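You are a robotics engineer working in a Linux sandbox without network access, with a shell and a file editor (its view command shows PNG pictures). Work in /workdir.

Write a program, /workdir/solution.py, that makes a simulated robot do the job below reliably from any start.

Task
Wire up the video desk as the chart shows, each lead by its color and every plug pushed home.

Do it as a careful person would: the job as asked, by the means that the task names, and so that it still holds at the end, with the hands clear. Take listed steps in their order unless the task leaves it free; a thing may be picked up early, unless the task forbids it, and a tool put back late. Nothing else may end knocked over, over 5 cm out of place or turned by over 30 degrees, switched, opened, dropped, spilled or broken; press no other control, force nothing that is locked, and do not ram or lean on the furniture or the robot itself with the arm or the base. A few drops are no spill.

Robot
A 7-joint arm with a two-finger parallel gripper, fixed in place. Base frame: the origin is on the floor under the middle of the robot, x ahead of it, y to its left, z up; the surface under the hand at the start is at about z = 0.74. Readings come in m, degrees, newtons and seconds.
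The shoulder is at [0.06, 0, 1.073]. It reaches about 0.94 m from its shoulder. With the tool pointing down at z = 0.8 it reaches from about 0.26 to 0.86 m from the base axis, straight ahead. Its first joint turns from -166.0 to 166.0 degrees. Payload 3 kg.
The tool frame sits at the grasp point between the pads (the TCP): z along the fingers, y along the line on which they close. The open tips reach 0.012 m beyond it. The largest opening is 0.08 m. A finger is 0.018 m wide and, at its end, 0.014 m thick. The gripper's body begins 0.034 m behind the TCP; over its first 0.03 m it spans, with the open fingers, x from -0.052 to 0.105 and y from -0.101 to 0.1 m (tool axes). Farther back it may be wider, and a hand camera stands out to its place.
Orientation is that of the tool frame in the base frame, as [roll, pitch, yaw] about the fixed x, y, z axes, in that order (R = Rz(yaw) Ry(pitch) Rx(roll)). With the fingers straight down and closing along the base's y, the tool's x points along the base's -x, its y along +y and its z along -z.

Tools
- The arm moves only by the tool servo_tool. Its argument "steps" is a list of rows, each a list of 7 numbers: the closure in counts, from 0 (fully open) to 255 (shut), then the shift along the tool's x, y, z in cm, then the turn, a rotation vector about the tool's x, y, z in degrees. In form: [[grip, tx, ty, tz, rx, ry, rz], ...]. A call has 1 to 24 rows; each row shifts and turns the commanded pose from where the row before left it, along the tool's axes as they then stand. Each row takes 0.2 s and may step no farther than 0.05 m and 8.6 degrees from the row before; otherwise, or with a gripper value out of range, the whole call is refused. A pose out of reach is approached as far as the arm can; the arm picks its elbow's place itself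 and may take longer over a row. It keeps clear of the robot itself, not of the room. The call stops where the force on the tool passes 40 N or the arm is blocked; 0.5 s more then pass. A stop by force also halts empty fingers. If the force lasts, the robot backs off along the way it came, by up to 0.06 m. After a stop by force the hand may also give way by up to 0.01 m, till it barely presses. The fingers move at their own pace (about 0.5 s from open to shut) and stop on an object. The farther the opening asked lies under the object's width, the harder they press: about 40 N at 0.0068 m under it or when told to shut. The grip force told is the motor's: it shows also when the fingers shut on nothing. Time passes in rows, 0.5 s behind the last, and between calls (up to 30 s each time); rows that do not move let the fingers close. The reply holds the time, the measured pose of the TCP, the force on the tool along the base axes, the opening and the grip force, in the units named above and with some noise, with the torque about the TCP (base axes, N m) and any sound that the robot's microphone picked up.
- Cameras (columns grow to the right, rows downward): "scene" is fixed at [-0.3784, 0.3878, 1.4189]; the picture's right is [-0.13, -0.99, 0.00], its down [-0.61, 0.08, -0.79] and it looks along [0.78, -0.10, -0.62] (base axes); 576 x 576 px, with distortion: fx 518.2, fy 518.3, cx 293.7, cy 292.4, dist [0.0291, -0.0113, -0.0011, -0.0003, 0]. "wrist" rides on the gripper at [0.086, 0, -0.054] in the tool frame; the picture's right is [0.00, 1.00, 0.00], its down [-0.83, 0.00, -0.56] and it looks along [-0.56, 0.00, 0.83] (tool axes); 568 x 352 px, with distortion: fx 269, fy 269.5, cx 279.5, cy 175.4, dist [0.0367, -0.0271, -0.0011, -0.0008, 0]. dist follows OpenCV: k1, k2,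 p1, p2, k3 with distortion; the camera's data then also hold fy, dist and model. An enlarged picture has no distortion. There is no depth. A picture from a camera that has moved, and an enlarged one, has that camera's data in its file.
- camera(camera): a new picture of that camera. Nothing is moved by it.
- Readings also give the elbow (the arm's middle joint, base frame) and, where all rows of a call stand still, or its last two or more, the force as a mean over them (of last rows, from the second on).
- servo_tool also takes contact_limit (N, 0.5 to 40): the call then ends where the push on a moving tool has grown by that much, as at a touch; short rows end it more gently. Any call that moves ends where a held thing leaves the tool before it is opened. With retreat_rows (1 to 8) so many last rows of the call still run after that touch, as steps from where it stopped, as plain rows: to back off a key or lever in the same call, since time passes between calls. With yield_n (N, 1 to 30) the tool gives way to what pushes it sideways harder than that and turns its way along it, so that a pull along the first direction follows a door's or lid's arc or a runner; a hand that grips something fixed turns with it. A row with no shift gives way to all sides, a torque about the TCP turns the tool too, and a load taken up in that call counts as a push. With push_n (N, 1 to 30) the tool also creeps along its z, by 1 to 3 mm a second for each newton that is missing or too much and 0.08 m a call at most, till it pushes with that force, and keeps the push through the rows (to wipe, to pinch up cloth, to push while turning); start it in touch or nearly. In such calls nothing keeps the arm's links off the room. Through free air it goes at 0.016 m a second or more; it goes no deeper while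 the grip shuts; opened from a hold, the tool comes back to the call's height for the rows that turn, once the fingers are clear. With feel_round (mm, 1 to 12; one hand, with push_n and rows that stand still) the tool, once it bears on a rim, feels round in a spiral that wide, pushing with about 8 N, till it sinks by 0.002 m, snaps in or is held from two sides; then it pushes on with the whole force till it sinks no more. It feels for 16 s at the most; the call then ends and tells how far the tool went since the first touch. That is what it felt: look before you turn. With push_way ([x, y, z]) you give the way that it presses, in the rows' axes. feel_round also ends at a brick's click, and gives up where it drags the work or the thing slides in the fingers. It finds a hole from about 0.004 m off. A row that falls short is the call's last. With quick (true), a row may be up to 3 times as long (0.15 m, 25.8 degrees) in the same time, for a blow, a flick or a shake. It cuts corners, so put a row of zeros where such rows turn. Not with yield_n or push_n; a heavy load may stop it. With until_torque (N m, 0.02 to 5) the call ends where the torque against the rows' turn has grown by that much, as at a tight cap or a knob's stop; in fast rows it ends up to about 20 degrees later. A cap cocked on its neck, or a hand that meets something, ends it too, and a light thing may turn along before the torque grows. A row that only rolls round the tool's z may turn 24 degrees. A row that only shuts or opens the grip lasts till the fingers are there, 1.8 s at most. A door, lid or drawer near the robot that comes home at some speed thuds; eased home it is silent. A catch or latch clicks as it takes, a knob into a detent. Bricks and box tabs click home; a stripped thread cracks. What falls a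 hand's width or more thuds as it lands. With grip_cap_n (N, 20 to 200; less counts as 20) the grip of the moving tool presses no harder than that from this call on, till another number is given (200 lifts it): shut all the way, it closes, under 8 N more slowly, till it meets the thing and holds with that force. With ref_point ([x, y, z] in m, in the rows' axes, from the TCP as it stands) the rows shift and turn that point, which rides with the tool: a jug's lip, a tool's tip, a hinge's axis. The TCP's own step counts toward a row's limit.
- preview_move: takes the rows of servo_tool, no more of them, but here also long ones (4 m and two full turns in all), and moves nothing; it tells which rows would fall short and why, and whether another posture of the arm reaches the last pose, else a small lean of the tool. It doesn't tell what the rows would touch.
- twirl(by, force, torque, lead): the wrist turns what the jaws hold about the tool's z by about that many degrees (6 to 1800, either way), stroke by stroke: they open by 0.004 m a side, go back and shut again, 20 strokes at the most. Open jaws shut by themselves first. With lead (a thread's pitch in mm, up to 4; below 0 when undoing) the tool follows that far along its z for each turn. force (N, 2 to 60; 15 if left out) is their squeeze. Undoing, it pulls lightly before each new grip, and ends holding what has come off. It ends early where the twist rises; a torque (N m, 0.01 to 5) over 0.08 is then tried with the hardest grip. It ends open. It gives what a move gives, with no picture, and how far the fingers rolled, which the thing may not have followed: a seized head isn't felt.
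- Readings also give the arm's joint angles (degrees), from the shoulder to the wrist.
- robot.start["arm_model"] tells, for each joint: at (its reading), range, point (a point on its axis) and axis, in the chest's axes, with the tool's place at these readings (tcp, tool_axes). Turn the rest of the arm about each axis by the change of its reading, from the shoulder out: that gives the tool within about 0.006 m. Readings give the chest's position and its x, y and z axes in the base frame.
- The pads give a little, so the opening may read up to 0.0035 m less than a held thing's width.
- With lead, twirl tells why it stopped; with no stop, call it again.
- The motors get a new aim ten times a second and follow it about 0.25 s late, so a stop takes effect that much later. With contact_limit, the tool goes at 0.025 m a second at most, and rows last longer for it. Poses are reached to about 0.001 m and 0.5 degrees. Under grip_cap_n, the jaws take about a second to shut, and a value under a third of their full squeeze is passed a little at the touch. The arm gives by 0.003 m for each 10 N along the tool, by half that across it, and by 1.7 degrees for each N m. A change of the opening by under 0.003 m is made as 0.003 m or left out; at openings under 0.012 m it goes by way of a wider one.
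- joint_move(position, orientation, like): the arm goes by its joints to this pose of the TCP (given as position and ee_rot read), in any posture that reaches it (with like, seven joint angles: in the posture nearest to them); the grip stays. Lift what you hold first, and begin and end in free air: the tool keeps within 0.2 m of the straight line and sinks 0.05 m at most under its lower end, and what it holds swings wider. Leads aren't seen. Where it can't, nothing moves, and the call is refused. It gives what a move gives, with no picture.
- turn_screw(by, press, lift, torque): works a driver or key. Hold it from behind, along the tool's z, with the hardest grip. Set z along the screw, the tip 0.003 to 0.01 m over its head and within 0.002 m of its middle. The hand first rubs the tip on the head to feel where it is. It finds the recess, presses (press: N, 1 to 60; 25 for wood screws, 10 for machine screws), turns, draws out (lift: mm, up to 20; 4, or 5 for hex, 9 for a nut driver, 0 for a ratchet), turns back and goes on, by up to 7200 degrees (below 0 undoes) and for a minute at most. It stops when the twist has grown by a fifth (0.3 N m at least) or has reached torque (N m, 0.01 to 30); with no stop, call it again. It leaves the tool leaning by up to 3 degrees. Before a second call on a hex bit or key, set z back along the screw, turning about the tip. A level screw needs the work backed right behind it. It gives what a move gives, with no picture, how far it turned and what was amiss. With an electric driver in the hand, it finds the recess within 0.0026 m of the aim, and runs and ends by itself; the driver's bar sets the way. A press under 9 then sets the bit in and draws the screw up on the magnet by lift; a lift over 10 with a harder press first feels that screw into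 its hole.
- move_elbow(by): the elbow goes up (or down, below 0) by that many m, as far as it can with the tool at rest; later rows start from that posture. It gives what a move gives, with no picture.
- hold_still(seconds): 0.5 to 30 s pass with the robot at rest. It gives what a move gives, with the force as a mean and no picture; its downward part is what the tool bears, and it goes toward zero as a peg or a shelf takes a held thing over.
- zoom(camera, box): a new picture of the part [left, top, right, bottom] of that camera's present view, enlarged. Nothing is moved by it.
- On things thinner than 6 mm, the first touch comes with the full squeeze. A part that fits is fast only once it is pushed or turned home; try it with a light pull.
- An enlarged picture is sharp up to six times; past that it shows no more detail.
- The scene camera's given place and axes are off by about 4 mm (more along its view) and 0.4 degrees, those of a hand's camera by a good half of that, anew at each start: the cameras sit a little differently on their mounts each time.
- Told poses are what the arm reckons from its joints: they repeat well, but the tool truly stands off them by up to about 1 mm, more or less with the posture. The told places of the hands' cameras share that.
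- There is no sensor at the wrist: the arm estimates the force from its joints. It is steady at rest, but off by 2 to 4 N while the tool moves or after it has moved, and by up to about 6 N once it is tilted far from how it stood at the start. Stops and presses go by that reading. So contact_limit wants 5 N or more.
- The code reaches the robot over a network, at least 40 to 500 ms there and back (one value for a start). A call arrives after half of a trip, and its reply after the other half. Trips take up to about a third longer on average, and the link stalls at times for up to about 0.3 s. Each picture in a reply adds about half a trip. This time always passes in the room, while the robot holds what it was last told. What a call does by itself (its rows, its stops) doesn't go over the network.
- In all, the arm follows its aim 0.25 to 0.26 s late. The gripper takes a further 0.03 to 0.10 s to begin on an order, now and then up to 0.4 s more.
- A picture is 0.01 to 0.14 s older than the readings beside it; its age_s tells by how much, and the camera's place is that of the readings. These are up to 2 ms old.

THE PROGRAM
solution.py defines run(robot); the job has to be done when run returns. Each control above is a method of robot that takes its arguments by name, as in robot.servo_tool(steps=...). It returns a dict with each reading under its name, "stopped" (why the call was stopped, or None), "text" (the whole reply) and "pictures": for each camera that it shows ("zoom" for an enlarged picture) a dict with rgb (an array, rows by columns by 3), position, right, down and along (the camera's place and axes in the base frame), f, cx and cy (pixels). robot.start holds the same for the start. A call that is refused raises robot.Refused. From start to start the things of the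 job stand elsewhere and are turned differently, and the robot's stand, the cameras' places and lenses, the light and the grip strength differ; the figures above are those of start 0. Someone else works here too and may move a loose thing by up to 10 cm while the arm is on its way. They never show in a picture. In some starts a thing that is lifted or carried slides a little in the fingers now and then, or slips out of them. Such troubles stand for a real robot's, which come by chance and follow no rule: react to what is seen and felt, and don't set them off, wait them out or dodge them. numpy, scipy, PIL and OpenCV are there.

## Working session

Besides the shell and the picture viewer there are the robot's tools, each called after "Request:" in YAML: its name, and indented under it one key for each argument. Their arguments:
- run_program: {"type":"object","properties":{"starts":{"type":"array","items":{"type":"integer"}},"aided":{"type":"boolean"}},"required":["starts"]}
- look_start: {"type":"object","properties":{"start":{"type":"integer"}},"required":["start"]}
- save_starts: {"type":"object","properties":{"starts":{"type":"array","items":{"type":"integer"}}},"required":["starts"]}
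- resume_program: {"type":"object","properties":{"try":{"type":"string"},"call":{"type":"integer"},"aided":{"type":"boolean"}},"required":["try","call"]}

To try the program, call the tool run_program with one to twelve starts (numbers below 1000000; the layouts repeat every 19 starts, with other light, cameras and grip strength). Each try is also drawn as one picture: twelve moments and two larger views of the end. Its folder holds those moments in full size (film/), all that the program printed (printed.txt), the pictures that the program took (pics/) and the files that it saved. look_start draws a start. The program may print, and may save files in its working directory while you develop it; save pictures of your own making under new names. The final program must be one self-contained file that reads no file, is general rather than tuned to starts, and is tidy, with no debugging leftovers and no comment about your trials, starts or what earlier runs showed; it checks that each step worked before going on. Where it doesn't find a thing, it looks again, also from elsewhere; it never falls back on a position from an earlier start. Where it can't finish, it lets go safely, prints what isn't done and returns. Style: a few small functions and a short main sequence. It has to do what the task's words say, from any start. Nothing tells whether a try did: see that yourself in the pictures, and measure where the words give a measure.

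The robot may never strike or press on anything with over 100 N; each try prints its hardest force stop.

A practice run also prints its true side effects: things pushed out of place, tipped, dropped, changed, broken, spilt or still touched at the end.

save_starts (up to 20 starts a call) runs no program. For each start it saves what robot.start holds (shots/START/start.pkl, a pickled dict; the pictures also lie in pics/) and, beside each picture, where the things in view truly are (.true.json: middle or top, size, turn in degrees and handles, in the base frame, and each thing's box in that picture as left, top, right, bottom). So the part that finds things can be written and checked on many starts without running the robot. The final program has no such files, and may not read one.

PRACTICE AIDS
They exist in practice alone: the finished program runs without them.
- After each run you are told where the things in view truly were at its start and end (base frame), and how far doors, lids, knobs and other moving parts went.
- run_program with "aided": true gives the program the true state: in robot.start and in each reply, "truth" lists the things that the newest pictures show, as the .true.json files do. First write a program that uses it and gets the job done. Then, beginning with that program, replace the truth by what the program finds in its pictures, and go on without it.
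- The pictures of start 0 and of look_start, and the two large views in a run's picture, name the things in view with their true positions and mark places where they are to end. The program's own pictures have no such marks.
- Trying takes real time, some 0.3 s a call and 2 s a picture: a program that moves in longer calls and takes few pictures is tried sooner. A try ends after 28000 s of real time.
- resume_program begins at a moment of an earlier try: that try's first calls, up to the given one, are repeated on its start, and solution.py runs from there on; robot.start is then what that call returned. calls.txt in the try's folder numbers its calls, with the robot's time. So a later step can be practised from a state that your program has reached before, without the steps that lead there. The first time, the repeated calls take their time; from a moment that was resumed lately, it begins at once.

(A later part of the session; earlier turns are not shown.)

Request:
run_program:
  starts: [200,201,202,203,204,205,206,207,208,209]

```text
start 200: the program ran to its end; ended at 768 s after 431 calls; force stops 0; side effects: none; picture: runs/039_start200/film.png
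truly, at the start (base frame, m): red lead middle [0.186, 0.527, 0.743]; red jack plug middle [0.285, 0.609, 0.747], turned -65.0 degrees; red jack plug middle [0.312, 0.549, 0.747], turned -65.0 degrees; yellow lead middle [0.34, 0.429, 0.743]; yellow video plug middle [0.4, 0.531, 0.747], turned -47.0 degrees; yellow video plug middle [0.445, 0.483, 0.747], turned -47.0 degrees; green lead middle [0.485, 0.36, 0.743]; green video plug middle [0.515, 0.475, 0.747], turned -31.0 degrees; green video plug middle [0.572, 0.441, 0.747], turned -31.0 degrees; blue lead middle [0.494, 0.187, 0.743]; blue video plug middle [0.555, 0.288, 0.747], turned -47.0 degrees; blue video plug middle [0.6, 0.239, 0.747], turned -47.0 degrees; white lead middle [0.63, 0.057, 0.743]; white jack plug middle [0.662, 0.182, 0.747], turned -29.0 degrees; white jack plug middle [0.719, 0.149, 0.747], turned -29.0 degrees; orange lead middle [0.748, -0.039, 0.743]
truly, at the end (base frame, m): red lead middle [0.402, 0.486, 0.759]; red jack plug middle [0.398, 0.646, 0.776], turned -45.0 degrees; red jack plug middle [0.561, 0.483, 0.776], turned -45.0 degrees; yellow lead middle [0.443, 0.436, 0.757]; yellow video plug middle [0.451, 0.577, 0.776], turned -45.0 degrees; yellow video plug middle [0.585, 0.443, 0.776], turned -46.0 degrees; green lead middle [0.481, 0.399, 0.756]; green video plug middle [0.485, 0.543, 0.776], turned -45.0 degrees; green video plug middle [0.618, 0.411, 0.776], turned -45.0 degrees; blue lead middle [0.646, 0.235, 0.757]; blue video plug middle [0.651, 0.378, 0.776], turned -45.0 degrees; blue video plug middle [0.79, 0.239, 0.776], turned -46.0 degrees; white lead middle [0.702, 0.19, 0.757]; white jack plug middle [0.691, 0.353, 0.776], turned -45.0 degrees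; white jack plug middle [0.862, 0.182, 0.776], turned -45.0 degrees; orange lead middle [0.732, 0.159, 0.759]
All plugs are home.

start 201: the program ran to its end; ended at 863 s after 425 calls; force stops 0; side effects: none; picture: runs/039_start201/film.png
truly, at the start (base frame, m): red lead middle [0.063, 0.654, 0.743]; red jack plug middle [0.132, 0.762, 0.747], turned -47.0 degrees; red jack plug middle [0.177, 0.714, 0.747], turned -47.0 degrees; yellow lead middle [0.114, 0.56, 0.743]; yellow video plug middle [0.215, 0.622, 0.747], turned -75.0 degrees; yellow video plug middle [0.232, 0.558, 0.747], turned -75.0 degrees; green lead middle [0.211, 0.464, 0.743]; green video plug middle [0.298, 0.543, 0.747], turned -64.0 degrees; green video plug middle [0.327, 0.484, 0.747], turned -64.0 degrees; blue lead middle [0.326, 0.338, 0.743]; blue video plug middle [0.39, 0.438, 0.747], turned -49.0 degrees; blue video plug middle [0.433, 0.388, 0.747], turned -49.0 degrees; white lead middle [0.436, 0.244, 0.743]; white jack plug middle [0.476, 0.367, 0.747], turned -33.0 degrees; white jack plug middle [0.531, 0.331, 0.747], turned -33.0 degrees; orange lead middle [0.661, 0.099, 0.743]
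truly, at the end (base frame, m): red lead middle [0.19, 0.627, 0.76]; red jack plug middle [0.186, 0.787, 0.776], turned -45.0 degrees; red jack plug middle [0.348, 0.624, 0.776], turned -45.0 degrees; yellow lead middle [0.229, 0.58, 0.756]; yellow video plug middle [0.239, 0.719, 0.776], turned -45.0 degrees; yellow video plug middle [0.373, 0.584, 0.776], turned -45.0 degrees; green lead middle [0.265, 0.544, 0.758]; green video plug middle [0.273, 0.685, 0.776], turned -45.0 degrees; green video plug middle [0.406, 0.552, 0.776], turned -45.0 degrees; blue lead middle [0.435, 0.375, 0.757]; blue video plug middle [0.439, 0.519, 0.776], turned -44.0 degrees; blue video plug middle [0.578, 0.38, 0.776], turned -46.0 degrees; white lead middle [0.491, 0.331, 0.756]; white jack plug middle [0.479, 0.494, 0.776], turned -45.0 degrees; white jack plug middle [0.65, 0.323, 0.776], turned -45.0 degrees; orange lead middle [0.52, 0.301, 0.759]
All plugs are home.

start 202: the program ran to its end; ended at 936 s after 468 calls; force stops 0; side effects: none; picture: runs/039_start202/film.png
truly, at the start (base frame, m): red lead middle [0.331, 0.175, 0.743]; red jack plug middle [0.415, 0.272, 0.747], turned -56.0 degrees; red jack plug middle [0.452, 0.217, 0.747], turned -56.0 degrees; yellow lead middle [0.41, 0.092, 0.743]; yellow video plug middle [0.518, 0.14, 0.747], turned -82.0 degrees; yellow video plug middle [0.527, 0.075, 0.747], turned -82.0 degrees; green lead middle [0.398, -0.046, 0.743]; green video plug middle [0.501, 0.012, 0.747], turned -77.0 degrees; green video plug middle [0.516, -0.052, 0.747], turned -77.0 degrees; blue lead middle [0.433, -0.166, 0.743]; blue video plug middle [0.551, -0.162, 0.747], turned -104.0 degrees; blue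 video plug middle [0.535, -0.226, 0.747], turned -104.0 degrees; white lead middle [0.424, -0.397, 0.743]; white jack plug middle [0.511, -0.303, 0.747], turned -57.0 degrees; white jack plug middle [0.546, -0.358, 0.747], turned -57.0 degrees; orange lead middle [0.41, -0.585, 0.743]
truly, at the end (base frame, m): red lead middle [0.478, 0.109, 0.759]; red jack plug middle [0.588, 0.225, 0.776], turned -90.0 degrees; red jack plug middle [0.588, -0.005, 0.776], turned -90.0 degrees; yellow lead middle [0.472, 0.045, 0.757]; yellow video plug middle [0.577, 0.139, 0.776], turned -90.0 degrees; yellow video plug middle [0.577, -0.051, 0.776], turned -91.0 degrees; green lead middle [0.472, -0.007, 0.757]; green video plug middle [0.577, 0.091, 0.776], turned -90.0 degrees; green video plug middle [0.577, -0.097, 0.776], turned -90.0 degrees; blue lead middle [0.473, -0.24, 0.757]; blue video plug middle [0.577, -0.143, 0.776], turned -90.0 degrees; blue video plug middle [0.577, -0.34, 0.776], turned -90.0 degrees; white lead middle [0.481, -0.312, 0.757]; white jack plug middle [0.588, -0.189, 0.776], turned -90.0 degrees; white jack plug middle [0.588, -0.431, 0.776], turned -90.0 degrees; orange lead middle [0.481, -0.354, 0.759]
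All plugs are home.

start 203: the program ran to its end; ended at 825 s after 467 calls; force stops 0; side effects: none; picture: runs/039_start203/film.png
truly, at the start (base frame, m): red lead middle [0.439, -0.066, 0.743]; red jack plug middle [0.531, -0.155, 0.747], turned -149.0 degrees; red jack plug middle [0.475, -0.189, 0.747], turned -149.0 degrees; yellow lead middle [0.338, -0.25, 0.743]; yellow video plug middle [0.453, -0.28, 0.747], turned -121.0 degrees; yellow video plug middle [0.419, -0.336, 0.747], turned -121.0 degrees; green lead middle [0.27, -0.36, 0.743]; green video plug middle [0.363, -0.433, 0.747], turned -144.0 degrees; green video plug middle [0.31, -0.471, 0.747], turned -144.0 degrees; blue lead middle [0.059, -0.438, 0.743]; blue video plug middle [0.182, -0.44, 0.747], turned -104.0 degrees; blue video plug middle [0.153, -0.493, 0.747], turned -103.0 degrees; white lead middle [0.046, -0.533, 0.744]; white jack plug middle [0.149, -0.606, 0.747], turned -138.0 degrees; white jack plug middle [0.114, -0.637, 0.747], turned -133.0 degrees; orange lead middle [-0.069, -0.656, 0.743]
truly, at the end (base frame, m): red lead middle [0.414, -0.261, 0.76]; red jack plug middle [0.575, -0.257, 0.776], turned -135.0 degrees; red jack plug middle [0.412, -0.419, 0.776], turned -135.0 degrees; yellow lead middle [0.368, -0.3, 0.756]; yellow video plug middle [0.507, -0.31, 0.776], turned -135.0 degrees; yellow video plug middle [0.372, -0.444, 0.776], turned -135.0 degrees; green lead middle [0.33, -0.337, 0.758]; green video plug middle [0.472, -0.344, 0.776], turned -134.0 degrees; green video plug middle [0.34, -0.477, 0.776], turned -135.0 degrees; blue lead middle [0.164, -0.505, 0.757]; blue video plug middle [0.307, -0.509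, 0.776], turned -135.0 degrees; blue video plug middle [0.168, -0.649, 0.776], turned -135.0 degrees; white lead middle [0.119, -0.56, 0.758]; white jack plug middle [0.282, -0.549, 0.776], turned -135.0 degrees; white jack plug middle [0.111, -0.72, 0.776], turned -135.0 degrees; orange lead middle [0.089, -0.592, 0.756]
All plugs are home.

start 204: the program ran to its end; ended at 1000 s after 480 calls; force stops 0; side effects: none; picture: runs/039_start204/film.png
truly, at the start (base frame, m): red lead middle [0.193, 0.464, 0.743]; red jack plug middle [0.268, 0.565, 0.747], turned -48.0 degrees; red jack plug middle [0.312, 0.516, 0.747], turned -48.0 degrees; yellow lead middle [0.226, 0.316, 0.743]; yellow video plug middle [0.244, 0.433, 0.747], turned -25.0 degrees; yellow video plug middle [0.304, 0.405, 0.747], turned -25.0 degrees; green lead middle [0.484, 0.227, 0.744]; green video plug middle [0.542, 0.331, 0.748], turned -44.0 degrees; green video plug middle [0.587, 0.283, 0.747], turned -46.0 degrees; blue lead middle [0.443, 0.258, 0.744]; blue video plug middle [0.425, 0.374, 0.747], turned -8.0 degrees; blue video plug middle [0.491, 0.366, 0.747], turned -7.0 degrees; white lead middle [0.557, 0.04, 0.743]; white jack plug middle [0.603, 0.16, 0.747], turned -36.0 degrees; white jack plug middle [0.656, 0.121, 0.747], turned -36.0 degrees; orange lead middle [0.566, -0.07, 0.743]
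truly, at the end (base frame, m): red lead middle [0.292, 0.455, 0.757]; red jack plug middle [0.292, 0.61, 0.776], turned -45.0 degrees; red jack plug middle [0.455, 0.447, 0.776], turned -45.0 degrees; yellow lead middle [0.338, 0.4, 0.757]; yellow video plug middle [0.345, 0.542, 0.776], turned -45.0 degrees; yellow video plug middle [0.479, 0.408, 0.775], turned -46.0 degrees; green lead middle [0.37, 0.368, 0.758]; green video plug middle [0.379, 0.508, 0.776], turned -45.0 degrees; green video plug middle [0.512, 0.375, 0.776], turned -45.0 degrees; blue lead middle [0.541, 0.2, 0.757]; blue video plug middle [0.545, 0.342, 0.776], turned -45.0 degrees; blue video plug middle [0.684, 0.203, 0.776], turned -45.0 degrees; white lead middle [0.593, 0.158, 0.759]; white jack plug middle [0.585, 0.317, 0.776], turned -45.0 degrees; white jack plug middle [0.756, 0.146, 0.776], turned -45.0 degrees; orange lead middle [0.626, 0.125, 0.759]
All plugs are home.

start 205: the program ran to its end; ended at 835 s after 459 calls; force stops 0; side effects: none; picture: runs/039_start205/film.png
truly, at the start (base frame, m): red lead middle [0.244, 0.447, 0.743]; red jack plug middle [0.295, 0.538, 0.747], turned -19.0 degrees; red jack plug middle [0.357, 0.516, 0.747], turned -19.0 degrees; yellow lead middle [0.266, 0.303, 0.744]; yellow video plug middle [0.338, 0.398, 0.748], turned -54.0 degrees; yellow video plug middle [0.376, 0.343, 0.747], turned -53.0 degrees; green lead middle [0.323, 0.402, 0.743]; green video plug middle [0.421, 0.468, 0.747], turned -72.0 degrees; green video plug middle [0.441, 0.405, 0.747], turned -72.0 degrees; blue lead middle [0.541, 0.217, 0.743]; blue video plug middle [0.584, 0.327, 0.747], turned -37.0 degrees; blue video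 plug middle [0.636, 0.287, 0.747], turned -37.0 degrees; white lead middle [0.522, 0.099, 0.744]; white jack plug middle [0.57, 0.218, 0.748], turned -37.0 degrees; white jack plug middle [0.623, 0.178, 0.747], turned -37.0 degrees; orange lead middle [0.662, -0.044, 0.743]
truly, at the end (base frame, m): red lead middle [0.359, 0.464, 0.758]; red jack plug middle [0.363, 0.61, 0.776], turned -45.0 degrees; red jack plug middle [0.525, 0.448, 0.776], turned -45.0 degrees; yellow lead middle [0.41, 0.399, 0.758]; yellow video plug middle [0.416, 0.542, 0.776], turned -45.0 degrees; yellow video plug middle [0.55, 0.407, 0.776], turned -45.0 degrees; green lead middle [0.443, 0.365, 0.757]; green video plug middle [0.45, 0.507, 0.776], turned -44.0 degrees; green video plug middle [0.583, 0.375, 0.776], turned -45.0 degrees; blue lead middle [0.612, 0.199, 0.756]; blue video plug middle [0.616, 0.342, 0.776], turned -44.0 degrees; blue video plug middle [0.755, 0.203, 0.776], turned -45.0 degrees; white lead middle [0.666, 0.156, 0.758]; white jack plug middle [0.656, 0.317, 0.776], turned -45.0 degrees; white jack plug middle [0.826, 0.146, 0.776], turned -45.0 degrees; orange lead middle [0.697, 0.125, 0.759]
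All plugs are home.

start 206: the program ran to its end; ended at 825 s after 458 calls; force stops 0; side effects: none; picture: runs/039_start206/film.png
truly, at the start (base frame, m): red lead middle [0.156, 0.55, 0.743]; red jack plug middle [0.187, 0.674, 0.747], turned -29.0 degrees; red jack plug middle [0.245, 0.642, 0.747], turned -29.0 degrees; yellow lead middle [0.201, 0.449, 0.743]; yellow video plug middle [0.294, 0.523, 0.747], turned -68.0 degrees; yellow video plug middle [0.319, 0.458, 0.747], turned -65.0 degrees; green lead middle [0.296, 0.428, 0.744]; green video plug middle [0.385, 0.504, 0.747], turned -66.0 degrees; green video plug middle [0.413, 0.444, 0.747], turned -70.0 degrees; blue lead middle [0.42, 0.302, 0.743]; blue video plug middle [0.526, 0.355, 0.747], turned -79.0 degrees; blue video plug middle [0.538, 0.29, 0.747], turned -79.0 degrees; white lead middle [0.493, 0.116, 0.743]; white jack plug middle [0.575, 0.215, 0.747], turned -55.0 degrees; white jack plug middle [0.613, 0.161, 0.747], turned -55.0 degrees; orange lead middle [0.603, 0.065, 0.743]
truly, at the end (base frame, m): yellow video plug middle [0.48, 0.478, 0.776], turned -45.0 degrees; green lead middle [0.371, 0.438, 0.758]; green video plug middle [0.512, 0.446, 0.776], turned -45.0 degrees; blue lead middle [0.54, 0.271, 0.756]; blue video plug middle [0.545, 0.413, 0.776], turned -45.0 degrees; blue video plug middle [0.684, 0.274, 0.776], turned -45.0 degrees; white lead middle [0.593, 0.227, 0.759]; white jack plug middle [0.585, 0.388, 0.776], turned -45.0 degrees; white jack plug middle [0.756, 0.217, 0.776], turned -45.0 degrees; orange lead middle [0.628, 0.193, 0.757]; orange jack plug middle [0.617, 0.356, 0.776], turned -45.0 degrees; orange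 jack plug middle [0.79, 0.183, 0.776], turned -45.0 degrees
All plugs are home.

start 207: the program ran to its end; ended at 944 s after 482 calls; force stops 0; side effects: none; picture: runs/039_start207/film.png
truly, at the start (base frame, m): red lead middle [0.181, 0.443, 0.743]; red jack plug middle [0.243, 0.554, 0.747], turned -44.0 degrees; red jack plug middle [0.29, 0.509, 0.747], turned -44.0 degrees; yellow lead middle [0.293, 0.419, 0.743]; yellow video plug middle [0.396, 0.477, 0.747], turned -77.0 degrees; yellow video plug middle [0.411, 0.413, 0.747], turned -77.0 degrees; green lead middle [0.42, 0.22, 0.743]; green video plug middle [0.457, 0.332, 0.747], turned -34.0 degrees; green video plug middle [0.511, 0.295, 0.747], turned -34.0 degrees; blue lead middle [0.519, 0.098, 0.743]; blue video plug middle [0.527, 0.216, 0.747], turned -20.0 degrees; blue video plug middle [0.589, 0.194, 0.747], turned -20.0 degrees; white lead middle [0.665, 0.036, 0.743]; white jack plug middle [0.673, 0.163, 0.747], turned -19.0 degrees; white jack plug middle [0.735, 0.143, 0.747], turned -20.0 degrees; orange lead middle [0.701, -0.019, 0.745]
truly, at the end (base frame, m): red lead middle [0.367, 0.45, 0.76]; red jack plug middle [0.363, 0.61, 0.776], turned -45.0 degrees; red jack plug middle [0.525, 0.448, 0.776], turned -45.0 degrees; yellow lead middle [0.406, 0.403, 0.756]; yellow video plug middle [0.416, 0.542, 0.776], turned -45.0 degrees; yellow video plug middle [0.55, 0.408, 0.776], turned -46.0 degrees; green lead middle [0.441, 0.366, 0.759]; green video plug middle [0.45, 0.507, 0.776], turned -44.0 degrees; green video plug middle [0.583, 0.375, 0.776], turned -45.0 degrees; blue lead middle [0.611, 0.199, 0.758]; blue video plug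 middle [0.615, 0.342, 0.776], turned -44.0 degrees; blue video plug middle [0.755, 0.203, 0.776], turned -45.0 degrees; white lead middle [0.664, 0.158, 0.757]; white jack plug middle [0.656, 0.317, 0.776], turned -45.0 degrees; white jack plug middle [0.827, 0.146, 0.776], turned -45.0 degrees; orange lead middle [0.698, 0.124, 0.758]
All plugs are home.

start 208: the program ran to its end; ended at 908 s after 462 calls; force stops 0; side effects: none; picture: runs/039_start208/film.png
truly, at the start (base frame, m): red lead middle [0.148, 0.417, 0.743]; red jack plug middle [0.219, 0.523, 0.747], turned -49.0 degrees; red jack plug middle [0.262, 0.474, 0.747], turned -49.0 degrees; yellow lead middle [0.33, 0.241, 0.743]; yellow video plug middle [0.383, 0.347, 0.747], turned -43.0 degrees; yellow video plug middle [0.431, 0.302, 0.747], turned -43.0 degrees; green lead middle [0.369, 0.373, 0.744]; green video plug middle [0.455, 0.455, 0.747], turned -66.0 degrees; green video plug middle [0.482, 0.395, 0.747], turned -66.0 degrees; blue lead middle [0.512, 0.224, 0.743]; blue video plug middle [0.548, 0.336, 0.747], turned -34.0 degrees; blue video plug middle [0.603, 0.299, 0.747], turned -34.0 degrees; white lead middle [0.599, 0.131, 0.743]; white jack plug middle [0.673, 0.235, 0.747], turned -50.0 degrees; white jack plug middle [0.715, 0.185, 0.747], turned -50.0 degrees; orange lead middle [0.593, -0.019, 0.743]
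truly, at the end (base frame, m): red lead middle [0.367, 0.45, 0.758]; red jack plug middle [0.363, 0.61, 0.776], turned -45.0 degrees; red jack plug middle [0.525, 0.448, 0.776], turned -45.0 degrees; yellow lead middle [0.415, 0.397, 0.759]; yellow video plug middle [0.416, 0.542, 0.776], turned -45.0 degrees; yellow video plug middle [0.551, 0.407, 0.776], turned -45.0 degrees; green lead middle [0.438, 0.371, 0.756]; green video plug middle [0.45, 0.508, 0.776], turned -45.0 degrees; green video plug middle [0.583, 0.375, 0.776], turned -45.0 degrees; blue lead middle [0.612, 0.199, 0.757]; blue video plug middle [0.616, 0.342, 0.776], turned -45.0 degrees; blue video plug middle [0.755, 0.203, 0.776], turned -45.0 degrees; white lead middle [0.668, 0.155, 0.756]; white jack plug middle [0.655, 0.317, 0.776], turned -45.0 degrees; white jack plug middle [0.827, 0.146, 0.776], turned -45.0 degrees; orange lead middle [0.697, 0.125, 0.759]
All plugs are home.

start 209: the program ran to its end; ended at 969 s after 495 calls; force stops 0; side effects: none; picture: runs/039_start209/film.png
truly, at the start (base frame, m): red lead middle [0.047, 0.44, 0.743]; red jack plug middle [0.106, 0.553, 0.747], turned -43.0 degrees; red jack plug middle [0.154, 0.509, 0.747], turned -43.0 degrees; yellow lead middle [0.169, 0.433, 0.743]; yellow video plug middle [0.266, 0.501, 0.747], turned -71.0 degrees; yellow video plug middle [0.287, 0.439, 0.747], turned -71.0 degrees; green lead middle [0.284, 0.355, 0.743]; green video plug middle [0.378, 0.426, 0.747], turned -69.0 degrees; green video plug middle [0.401, 0.364, 0.747], turned -69.0 degrees; blue lead middle [0.368, 0.274, 0.743]; blue video plug middle [0.467, 0.338, 0.747], turned -73.0 degrees; blue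 video plug middle [0.486, 0.275, 0.747], turned -73.0 degrees; white lead middle [0.449, 0.076, 0.743]; white jack plug middle [0.531, 0.174, 0.747], turned -55.0 degrees; white jack plug middle [0.569, 0.12, 0.747], turned -55.0 degrees; orange lead middle [0.544, -0.074, 0.742]
truly, at the end (base frame, m): red lead middle [0.261, 0.485, 0.758]; red jack plug middle [0.257, 0.646, 0.776], turned -45.0 degrees; red jack plug middle [0.419, 0.483, 0.776], turned -45.0 degrees; yellow lead middle [0.301, 0.437, 0.757]; yellow video plug middle [0.31, 0.577, 0.776], turned -45.0 degrees; yellow video plug middle [0.444, 0.443, 0.776], turned -45.0 degrees; green lead middle [0.337, 0.401, 0.757]; green video plug middle [0.344, 0.543, 0.776], turned -45.0 degrees; green video plug middle [0.477, 0.41, 0.776], turned -45.0 degrees; blue lead middle [0.505, 0.236, 0.756]; blue video plug middle [0.509, 0.378, 0.776], turned -45.0 degrees; blue video plug middle [0.649, 0.238, 0.776], turned -45.0 degrees; white lead middle [0.56, 0.19, 0.759]; white jack plug middle [0.549, 0.353, 0.776], turned -45.0 degrees; white jack plug middle [0.72, 0.182, 0.776], turned -45.0 degrees; orange lead middle [0.591, 0.16, 0.76]
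All plugs are home.
```

Request:
run_program:
  starts: [210,211,212,213,214,215,216,217,218]

```text
start 210: the program ran to its end; ended at 828 s after 463 calls; force stops 0; side effects: none; picture: runs/040_start210/film.png
truly, at the start (base frame, m): red lead middle [0.446, 0.312, 0.743]; red jack plug middle [0.568, 0.276, 0.747], turned -122.0 degrees; red jack plug middle [0.534, 0.219, 0.747], turned -121.0 degrees; yellow lead middle [0.494, 0.125, 0.743]; yellow video plug middle [0.61, 0.15, 0.747], turned -94.0 degrees; yellow video plug middle [0.605, 0.084, 0.747], turned -94.0 degrees; green lead middle [0.552, -0.134, 0.743]; green video plug middle [0.66, -0.11, 0.747], turned -82.0 degrees; green video plug middle [0.668, -0.176, 0.747], turned -83.0 degrees; blue lead middle [0.455, -0.193, 0.743]; blue video plug middle [0.573, -0.186, 0.747], turned -102.0 degrees; blue video plug middle [0.558, -0.25, 0.747], turned -102.0 degrees; white lead middle [0.502, -0.332, 0.743]; white jack plug middle [0.628, -0.306, 0.747], turned -93.0 degrees; white jack plug middle [0.624, -0.372, 0.747], turned -93.0 degrees; orange lead middle [0.371, -0.381, 0.742]
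truly, at the end (base frame, m): red lead middle [0.578, 0.109, 0.758]; red jack plug middle [0.688, 0.225, 0.776], turned -90.0 degrees; red jack plug middle [0.688, -0.005, 0.776], turned -90.0 degrees; yellow lead middle [0.572, 0.044, 0.756]; yellow video plug middle [0.677, 0.139, 0.776], turned -90.0 degrees; yellow video plug middle [0.677, -0.051, 0.776], turned -90.0 degrees; green lead middle [0.573, 0.009, 0.759]; green video plug middle [0.677, 0.091, 0.776], turned -90.0 degrees; green video plug middle [0.677, -0.097, 0.775], turned -90.0 degrees; blue lead middle [0.573, -0.241, 0.758]; blue video plug middle [0.677, -0.143, 0.776], turned -90.0 degrees; blue video plug middle [0.677, -0.34, 0.776], turned -90.0 degrees; white lead middle [0.582, -0.312, 0.756]; white jack plug middle [0.688, -0.189, 0.776], turned -90.0 degrees; white jack plug middle [0.688, -0.431, 0.776], turned -90.0 degrees; orange lead middle [0.581, -0.354, 0.758]
All plugs are home.

start 211: the program ran to its end; ended at 844 s after 452 calls; force stops 0; side effects: none; picture: runs/040_start211/film.png
truly, at the start (base frame, m): red lead middle [0.092, 0.475, 0.744]; red jack plug middle [0.14, 0.593, 0.747], turned -35.0 degrees; red jack plug middle [0.19, 0.556, 0.747], turned -38.0 degrees; yellow lead middle [0.193, 0.455, 0.743]; yellow video plug middle [0.285, 0.531, 0.747], turned -69.0 degrees; yellow video plug middle [0.309, 0.47, 0.747], turned -68.0 degrees; green lead middle [0.301, 0.409, 0.743]; green video plug middle [0.384, 0.5, 0.747], turned -66.0 degrees; green video plug middle [0.411, 0.439, 0.747], turned -66.0 degrees; blue lead middle [0.445, 0.314, 0.743]; blue video plug middle [0.537, 0.388, 0.747], turned -68.0 degrees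; blue video plug middle [0.562, 0.326, 0.747], turned -68.0 degrees; white lead middle [0.491, 0.124, 0.743]; white jack plug middle [0.548, 0.237, 0.747], turned -41.0 degrees; white jack plug middle [0.6, 0.194, 0.747], turned -38.0 degrees; orange lead middle [0.599, 0.126, 0.744]
truly, at the end (base frame, m): red lead middle [0.296, 0.521, 0.759]; red jack plug middle [0.292, 0.681, 0.776], turned -45.0 degrees; red jack plug middle [0.455, 0.518, 0.776], turned -45.0 degrees; yellow lead middle [0.338, 0.471, 0.757]; yellow video plug middle [0.345, 0.612, 0.776], turned -44.0 degrees; yellow video plug middle [0.479, 0.478, 0.776], turned -45.0 degrees; green lead middle [0.381, 0.431, 0.756]; green video plug middle [0.379, 0.579, 0.776], turned -45.0 degrees; green video plug middle [0.512, 0.446, 0.776], turned -45.0 degrees; blue lead middle [0.542, 0.269, 0.756]; blue video plug middle [0.545, 0.413, 0.776], turned -44.0 degrees; blue video plug middle [0.684, 0.274, 0.776], turned -45.0 degrees; white lead middle [0.594, 0.227, 0.76]; white jack plug middle [0.585, 0.388, 0.776], turned -45.0 degrees; white jack plug middle [0.756, 0.217, 0.776], turned -45.0 degrees; orange lead middle [0.626, 0.196, 0.758]
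All plugs are home.

start 212: the program ran to its end; ended at 878 s after 485 calls; force stops 0; side effects: none; picture: runs/040_start212/film.png
truly, at the start (base frame, m): red lead middle [0.074, 0.476, 0.743]; red jack plug middle [0.116, 0.597, 0.747], turned -34.0 degrees; red jack plug middle [0.171, 0.561, 0.747], turned -35.0 degrees; yellow lead middle [0.188, 0.463, 0.743]; yellow video plug middle [0.291, 0.522, 0.747], turned -77.0 degrees; yellow video plug middle [0.306, 0.457, 0.747], turned -77.0 degrees; green lead middle [0.371, 0.339, 0.743]; green video plug middle [0.437, 0.437, 0.747], turned -50.0 degrees; green video plug middle [0.48, 0.387, 0.747], turned -50.0 degrees; blue lead middle [0.463, 0.184, 0.743]; blue video plug middle [0.479, 0.301, 0.747], turned -24.0 degrees; blue video plug middle [0.54, 0.274, 0.747], turned -24.0 degrees; white lead middle [0.542, 0.075, 0.746]; white jack plug middle [0.564, 0.197, 0.747], turned -20.0 degrees; white jack plug middle [0.626, 0.174, 0.747], turned -20.0 degrees; orange lead middle [0.452, -0.016, 0.741]
truly, at the end (base frame, m): red lead middle [0.261, 0.485, 0.758]; red jack plug middle [0.257, 0.645, 0.776], turned -45.0 degrees; red jack plug middle [0.419, 0.483, 0.776], turned -45.0 degrees; yellow lead middle [0.301, 0.437, 0.757]; yellow video plug middle [0.31, 0.577, 0.776], turned -45.0 degrees; yellow video plug middle [0.444, 0.443, 0.776], turned -46.0 degrees; green lead middle [0.336, 0.402, 0.756]; green video plug middle [0.344, 0.543, 0.776], turned -45.0 degrees; green video plug middle [0.477, 0.411, 0.776], turned -45.0 degrees; blue lead middle [0.504, 0.236, 0.757]; blue video plug middle [0.51, 0.378, 0.776], turned -45.0 degrees; blue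 video plug middle [0.649, 0.239, 0.776], turned -46.0 degrees; white lead middle [0.56, 0.192, 0.755]; white jack plug middle [0.549, 0.353, 0.776], turned -45.0 degrees; white jack plug middle [0.72, 0.182, 0.776], turned -45.0 degrees; orange lead middle [0.59, 0.161, 0.758]
All plugs are home.

start 213: the program ran to its end; ended at 1310 s after 549 calls; force stops 0; side effects: none; picture: runs/040_start213/film.png
truly, at the start (base frame, m): red lead middle [0.267, 0.498, 0.743]; red jack plug middle [0.362, 0.598, 0.747], turned -51.0 degrees; red jack plug middle [0.381, 0.53, 0.747], turned -59.0 degrees; yellow lead middle [0.333, 0.416, 0.743]; yellow video plug middle [0.414, 0.492, 0.747], turned -67.0 degrees; yellow video plug middle [0.453, 0.442, 0.747], turned -63.0 degrees; green lead middle [0.405, 0.286, 0.743]; green video plug middle [0.486, 0.372, 0.747], turned -60.0 degrees; green video plug middle [0.519, 0.315, 0.747], turned -60.0 degrees; blue lead middle [0.498, 0.196, 0.743]; blue video plug middle [0.582, 0.279, 0.747], turned -61.0 degrees; blue video plug middle [0.613, 0.222, 0.747], turned -61.0 degrees; white lead middle [0.631, 0.148, 0.743]; white jack plug middle [0.73, 0.23, 0.747], turned -65.0 degrees; white jack plug middle [0.757, 0.17, 0.747], turned -65.0 degrees; orange lead middle [0.85, -0.027, 0.743]
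truly, at the end (base frame, m): red lead middle [0.401, 0.486, 0.758]; red jack plug middle [0.561, 0.483, 0.776], turned -45.0 degrees; yellow lead middle [0.445, 0.435, 0.756]; yellow video plug middle [0.451, 0.577, 0.776], turned -45.0 degrees; yellow video plug middle [0.586, 0.443, 0.776], turned -45.0 degrees; green lead middle [0.477, 0.401, 0.759]; green video plug middle [0.485, 0.543, 0.776], turned -45.0 degrees; green video plug middle [0.618, 0.41, 0.776], turned -45.0 degrees; blue lead middle [0.646, 0.235, 0.757]; blue video plug middle [0.651, 0.378, 0.776], turned -45.0 degrees; blue video plug middle [0.79, 0.239, 0.776], turned -45.0 degrees; white lead middle [0.7, 0.192, 0.756]; white jack plug middle [0.691, 0.353, 0.776], turned -45.0 degrees; white jack plug middle [0.862, 0.182, 0.776], turned -45.0 degrees; orange lead middle [0.733, 0.159, 0.76]; orange jack plug middle [0.723, 0.32, 0.776], turned -45.0 degrees
All plugs are home.

start 214: the program ran to its end; ended at 952 s after 491 calls; force stops 0; side effects: none; picture: runs/040_start214/film.png
truly, at the start (base frame, m): red lead middle [0.244, 0.471, 0.743]; red jack plug middle [0.281, 0.593, 0.747], turned -32.0 degrees; red jack plug middle [0.337, 0.559, 0.747], turned -32.0 degrees; yellow lead middle [0.461, 0.383, 0.743]; yellow video plug middle [0.525, 0.482, 0.747], turned -49.0 degrees; yellow video plug middle [0.568, 0.432, 0.747], turned -49.0 degrees; green lead middle [0.424, 0.286, 0.744]; green video plug middle [0.467, 0.396, 0.748], turned -37.0 degrees; green video plug middle [0.519, 0.356, 0.747], turned -38.0 degrees; blue lead middle [0.547, 0.296, 0.743]; blue video plug middle [0.641, 0.372, 0.747], turned -73.0 degrees; blue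 video plug middle [0.661, 0.309, 0.747], turned -73.0 degrees; white lead middle [0.687, 0.101, 0.743]; white jack plug middle [0.704, 0.215, 0.747], turned -9.0 degrees; white jack plug middle [0.769, 0.205, 0.747], turned -9.0 degrees; orange lead middle [0.65, -0.012, 0.743]
truly, at the end (base frame, m): red lead middle [0.403, 0.485, 0.759]; red jack plug middle [0.398, 0.646, 0.776], turned -45.0 degrees; red jack plug middle [0.561, 0.483, 0.776], turned -45.0 degrees; yellow lead middle [0.444, 0.436, 0.755]; yellow video plug middle [0.452, 0.577, 0.776], turned -45.0 degrees; yellow video plug middle [0.586, 0.443, 0.776], turned -45.0 degrees; green lead middle [0.478, 0.401, 0.758]; green video plug middle [0.485, 0.543, 0.776], turned -45.0 degrees; green video plug middle [0.618, 0.41, 0.776], turned -45.0 degrees; blue lead middle [0.65, 0.231, 0.757]; blue video plug middle [0.651, 0.378, 0.776], turned -45.0 degrees; blue video plug middle [0.79, 0.239, 0.776], turned -46.0 degrees; white lead middle [0.698, 0.196, 0.756]; white jack plug middle [0.691, 0.353, 0.776], turned -45.0 degrees; white jack plug middle [0.862, 0.182, 0.776], turned -45.0 degrees; orange lead middle [0.733, 0.159, 0.761]
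All plugs are home.

start 215: the program ran to its end; ended at 1073 s after 482 calls; force stops 0; side effects: none; picture: runs/040_start215/film.png
truly, at the start (base frame, m): red lead middle [0.053, 0.519, 0.743]; red jack plug middle [0.162, 0.587, 0.747], turned -73.0 degrees; red jack plug middle [0.181, 0.525, 0.747], turned -73.0 degrees; yellow lead middle [0.329, 0.432, 0.743]; yellow video plug middle [0.367, 0.515, 0.747], turned -13.0 degrees; yellow video plug middle [0.432, 0.5, 0.747], turned -13.0 degrees; green lead middle [0.299, 0.339, 0.743]; green video plug middle [0.39, 0.413, 0.747], turned -67.0 degrees; green video plug middle [0.416, 0.352, 0.747], turned -67.0 degrees; blue lead middle [0.453, 0.302, 0.743]; blue video plug middle [0.473, 0.424, 0.747], turned -35.0 degrees; blue video plug middle [0.527, 0.386, 0.747], turned -35.0 degrees; white lead middle [0.56, 0.124, 0.743]; white jack plug middle [0.581, 0.25, 0.747], turned -23.0 degrees; white jack plug middle [0.641, 0.224, 0.747], turned -24.0 degrees; orange lead middle [0.622, 0.041, 0.743]
truly, at the end (base frame, m): red lead middle [0.298, 0.519, 0.759]; red jack plug middle [0.292, 0.681, 0.776], turned -45.0 degrees; red jack plug middle [0.455, 0.518, 0.776], turned -45.0 degrees; yellow lead middle [0.325, 0.494, 0.76]; yellow video plug middle [0.345, 0.612, 0.776], turned -44.0 degrees; yellow video plug middle [0.479, 0.479, 0.776], turned -45.0 degrees; green lead middle [0.37, 0.439, 0.756]; green video plug middle [0.379, 0.579, 0.776], turned -44.0 degrees; green video plug middle [0.512, 0.446, 0.776], turned -45.0 degrees; blue lead middle [0.55, 0.263, 0.759]; blue video plug middle [0.545, 0.413, 0.776], turned -45.0 degrees; blue video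 plug middle [0.684, 0.274, 0.776], turned -45.0 degrees; white lead middle [0.593, 0.228, 0.757]; white jack plug middle [0.585, 0.388, 0.776], turned -45.0 degrees; white jack plug middle [0.756, 0.217, 0.776], turned -45.0 degrees; orange lead middle [0.627, 0.194, 0.758]
All plugs are home.

start 216: the program ran to its end; ended at 962 s after 471 calls; force stops 0; side effects: none; picture: runs/040_start216/film.png
truly, at the start (base frame, m): red lead middle [0.077, 0.568, 0.743]; red jack plug middle [0.174, 0.652, 0.747], turned -64.0 degrees; red jack plug middle [0.203, 0.592, 0.747], turned -64.0 degrees; yellow lead middle [0.335, 0.372, 0.743]; yellow video plug middle [0.371, 0.485, 0.747], turned -34.0 degrees; yellow video plug middle [0.425, 0.448, 0.747], turned -34.0 degrees; green lead middle [0.324, 0.242, 0.744]; green video plug middle [0.345, 0.359, 0.748], turned -27.0 degrees; green video plug middle [0.404, 0.327, 0.747], turned -27.0 degrees; blue lead middle [0.395, 0.152, 0.744]; blue video plug middle [0.454, 0.254, 0.747], turned -46.0 degrees; blue video plug middle [0.5, 0.206, 0.748], turned -47.0 degrees; white lead middle [0.486, 0.179, 0.743]; white jack plug middle [0.581, 0.265, 0.747], turned -63.0 degrees; white jack plug middle [0.611, 0.207, 0.747], turned -63.0 degrees; orange lead middle [0.554, 0.034, 0.743]
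truly, at the end (base frame, m): yellow lead middle [0.301, 0.438, 0.756]; yellow video plug middle [0.444, 0.443, 0.776], turned -45.0 degrees; green lead middle [0.337, 0.401, 0.758]; green video plug middle [0.477, 0.411, 0.776], turned -45.0 degrees; blue lead middle [0.505, 0.235, 0.757]; blue video plug middle [0.51, 0.378, 0.776], turned -45.0 degrees; blue video plug middle [0.649, 0.239, 0.776], turned -45.0 degrees; white lead middle [0.561, 0.191, 0.757]; white jack plug middle [0.549, 0.353, 0.776], turned -45.0 degrees; white jack plug middle [0.72, 0.182, 0.776], turned -45.0 degrees; orange lead middle [0.593, 0.157, 0.76]; orange jack plug middle [0.582, 0.32, 0.776], turned -44.0 degrees; orange jack plug middle [0.754, 0.148, 0.776], turned -45.0 degrees; wiring chart middle [0.736, 0.54, 0.918], turned -47.0 degrees
All plugs are home.

start 217: the program ran to its end; ended at 805 s after 449 calls; force stops 0; side effects: none; picture: runs/040_start217/film.png
truly, at the start (base frame, m): red lead middle [0.161, 0.506, 0.743]; red jack plug middle [0.265, 0.58, 0.747], turned -70.0 degrees; red jack plug middle [0.288, 0.518, 0.747], turned -70.0 degrees; yellow lead middle [0.279, 0.238, 0.742]; yellow video plug middle [0.325, 0.346, 0.747], turned -39.0 degrees; yellow video plug middle [0.376, 0.305, 0.747], turned -39.0 degrees; green lead middle [0.282, 0.447, 0.743]; green video plug middle [0.381, 0.511, 0.747], turned -74.0 degrees; green video plug middle [0.4, 0.448, 0.747], turned -74.0 degrees; blue lead middle [0.546, 0.194, 0.743]; blue video plug middle [0.563, 0.311, 0.747], turned -24.0 degrees; blue video plug middle [0.623, 0.283, 0.747], turned -24.0 degrees; white lead middle [0.536, 0.094, 0.744]; white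 jack plug middle [0.618, 0.194, 0.747], turned -55.0 degrees; white jack plug middle [0.656, 0.139, 0.747], turned -54.0 degrees; orange lead middle [0.616, -0.029, 0.743]
truly, at the end (base frame, m): red lead middle [0.329, 0.488, 0.757]; red jack plug middle [0.327, 0.645, 0.776], turned -45.0 degrees; red jack plug middle [0.49, 0.483, 0.776], turned -45.0 degrees; yellow lead middle [0.377, 0.432, 0.757]; yellow video plug middle [0.381, 0.577, 0.776], turned -45.0 degrees; yellow video plug middle [0.515, 0.443, 0.776], turned -45.0 degrees; green lead middle [0.404, 0.405, 0.758]; green video plug middle [0.415, 0.543, 0.776], turned -45.0 degrees; green video plug middle [0.547, 0.411, 0.776], turned -46.0 degrees; blue lead middle [0.575, 0.235, 0.755]; blue video plug middle [0.58, 0.377, 0.775], turned -45.0 degrees; white lead middle [0.629, 0.192, 0.758]; white jack plug middle [0.62, 0.353, 0.776], turned -45.0 degrees; orange lead middle [0.662, 0.16, 0.758]; orange jack plug middle [0.653, 0.32, 0.776], turned -45.0 degrees; speaker middle [0.354, 1.004, 0.82], turned -33.0 degrees
All plugs are home.

start 218: the program ran to its end; ended at 795 s after 454 calls; force stops 0; side effects: none; picture: runs/040_start218/film.png
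truly, at the start (base frame, m): red lead middle [0.292, 0.267, 0.743]; red jack plug middle [0.419, 0.255, 0.747], turned -110.0 degrees; red jack plug middle [0.396, 0.194, 0.747], turned -110.0 degrees; yellow lead middle [0.38, 0.1, 0.743]; yellow video plug middle [0.498, 0.095, 0.747], turned -109.0 degrees; yellow video plug middle [0.477, 0.032, 0.747], turned -109.0 degrees; green lead middle [0.444, -0.01, 0.743]; green video plug middle [0.566, -0.01, 0.747], turned -112.0 degrees; green video plug middle [0.54, -0.071, 0.747], turned -112.0 degrees; blue lead middle [0.404, -0.183, 0.743]; blue video plug middle [0.521, -0.168, 0.747], turned -99.0 degrees; blue video plug middle [0.511, -0.234, 0.747], turned -99.0 degrees; white lead middle [0.352, -0.376, 0.743]; white jack plug middle [0.462, -0.31, 0.747], turned -74.0 degrees; white jack plug middle [0.481, -0.374, 0.747], turned -74.0 degrees; orange lead middle [0.315, -0.47, 0.743]
truly, at the end (base frame, m): red lead middle [0.477, 0.108, 0.76]; red jack plug middle [0.588, 0.225, 0.776], turned -90.0 degrees; red jack plug middle [0.588, -0.005, 0.776], turned -90.0 degrees; yellow lead middle [0.472, 0.048, 0.756]; yellow video plug middle [0.577, 0.139, 0.776], turned -90.0 degrees; yellow video plug middle [0.577, -0.051, 0.776], turned -90.0 degrees; green lead middle [0.472, -0.01, 0.758]; green video plug middle [0.577, 0.091, 0.776], turned -90.0 degrees; green video plug middle [0.577, -0.097, 0.776], turned -90.0 degrees; blue lead middle [0.473, -0.241, 0.756]; blue video plug middle [0.577, -0.143, 0.776], turned -90.0 degrees; blue video plug middle [0.577, -0.34, 0.776], turned -90.0 degrees; white lead middle [0.48, -0.311, 0.758]; white jack plug middle [0.588, -0.189, 0.776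], turned -90.0 degrees; white jack plug middle [0.588, -0.431, 0.776], turned -90.0 degrees; orange lead middle [0.481, -0.355, 0.759]
All plugs are home.
```

```bash
cd /workdir; ls runs/039_start206 runs/039_start206/film; head -5 runs/039_start206/calls.txt; ls runs/039_start206/pics | tail -8
```

```text
runs/039_start206:
calls.txt
film
film.png
pics
printed.txt
solution.py

runs/039_start206/film:
00_0s.png
01_33s.png
02_57s.png
03_102s.png
04_145s.png
05_188s.png
06_276s.png
07_345s.png
08_476s.png
09_653s.png
10_728s.png
11_825s.png
1 0.1 s camera
2 0.2 s camera
3 3.3 s servo_tool
4 3.4 s camera
5 6.5 s servo_tool
500_zoom.json
500_zoom.png
503_zoom.json
503_zoom.png
506_zoom.json
506_zoom.png
509_zoom.json
509_zoom.png
```

```bash
cd /workdir; cat runs/039_*/calls.txt runs/040_*/calls.txt | cut -d' ' -f4- | sort | uniq -c | sort -rn | head; cmp solution.py runs/040_start218/solution.py && cmp solution.py runs/039_start200/solution.py && echo same
python3 - <<'E'
import glob,cv2,numpy as np
rows=[]
for d in sorted(glob.glob('runs/039_*')+glob.glob('runs/040_*')):
    zs=sorted(glob.glob(d+'/pics/*_zoom.png'),key=lambda p:int(p.split('/')[-1].split('_')[0]))[-12:]
    ims=[]
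    for p in zs:
        im=cv2.imread(p); h,w=im.shape[:2]
        ims.append(cv2.resize(im[:, (w-h)//2:(w+h)//2],(124,124),interpolation=cv2.INTER_AREA))
    row=np.hstack(ims); cv2.putText(row,d[-3:],(2,14),0,0.5,(0,255,255),2); rows.append(row)
cv2.imwrite('tmp/end_a.png',np.vstack(rows[:10])); cv2.imwrite('tmp/end_b.png',np.vstack(rows[10:]))
E
```

```text
   6178 servo_tool
   1821 zoom
    867 joint_move
     57 camera
same
```

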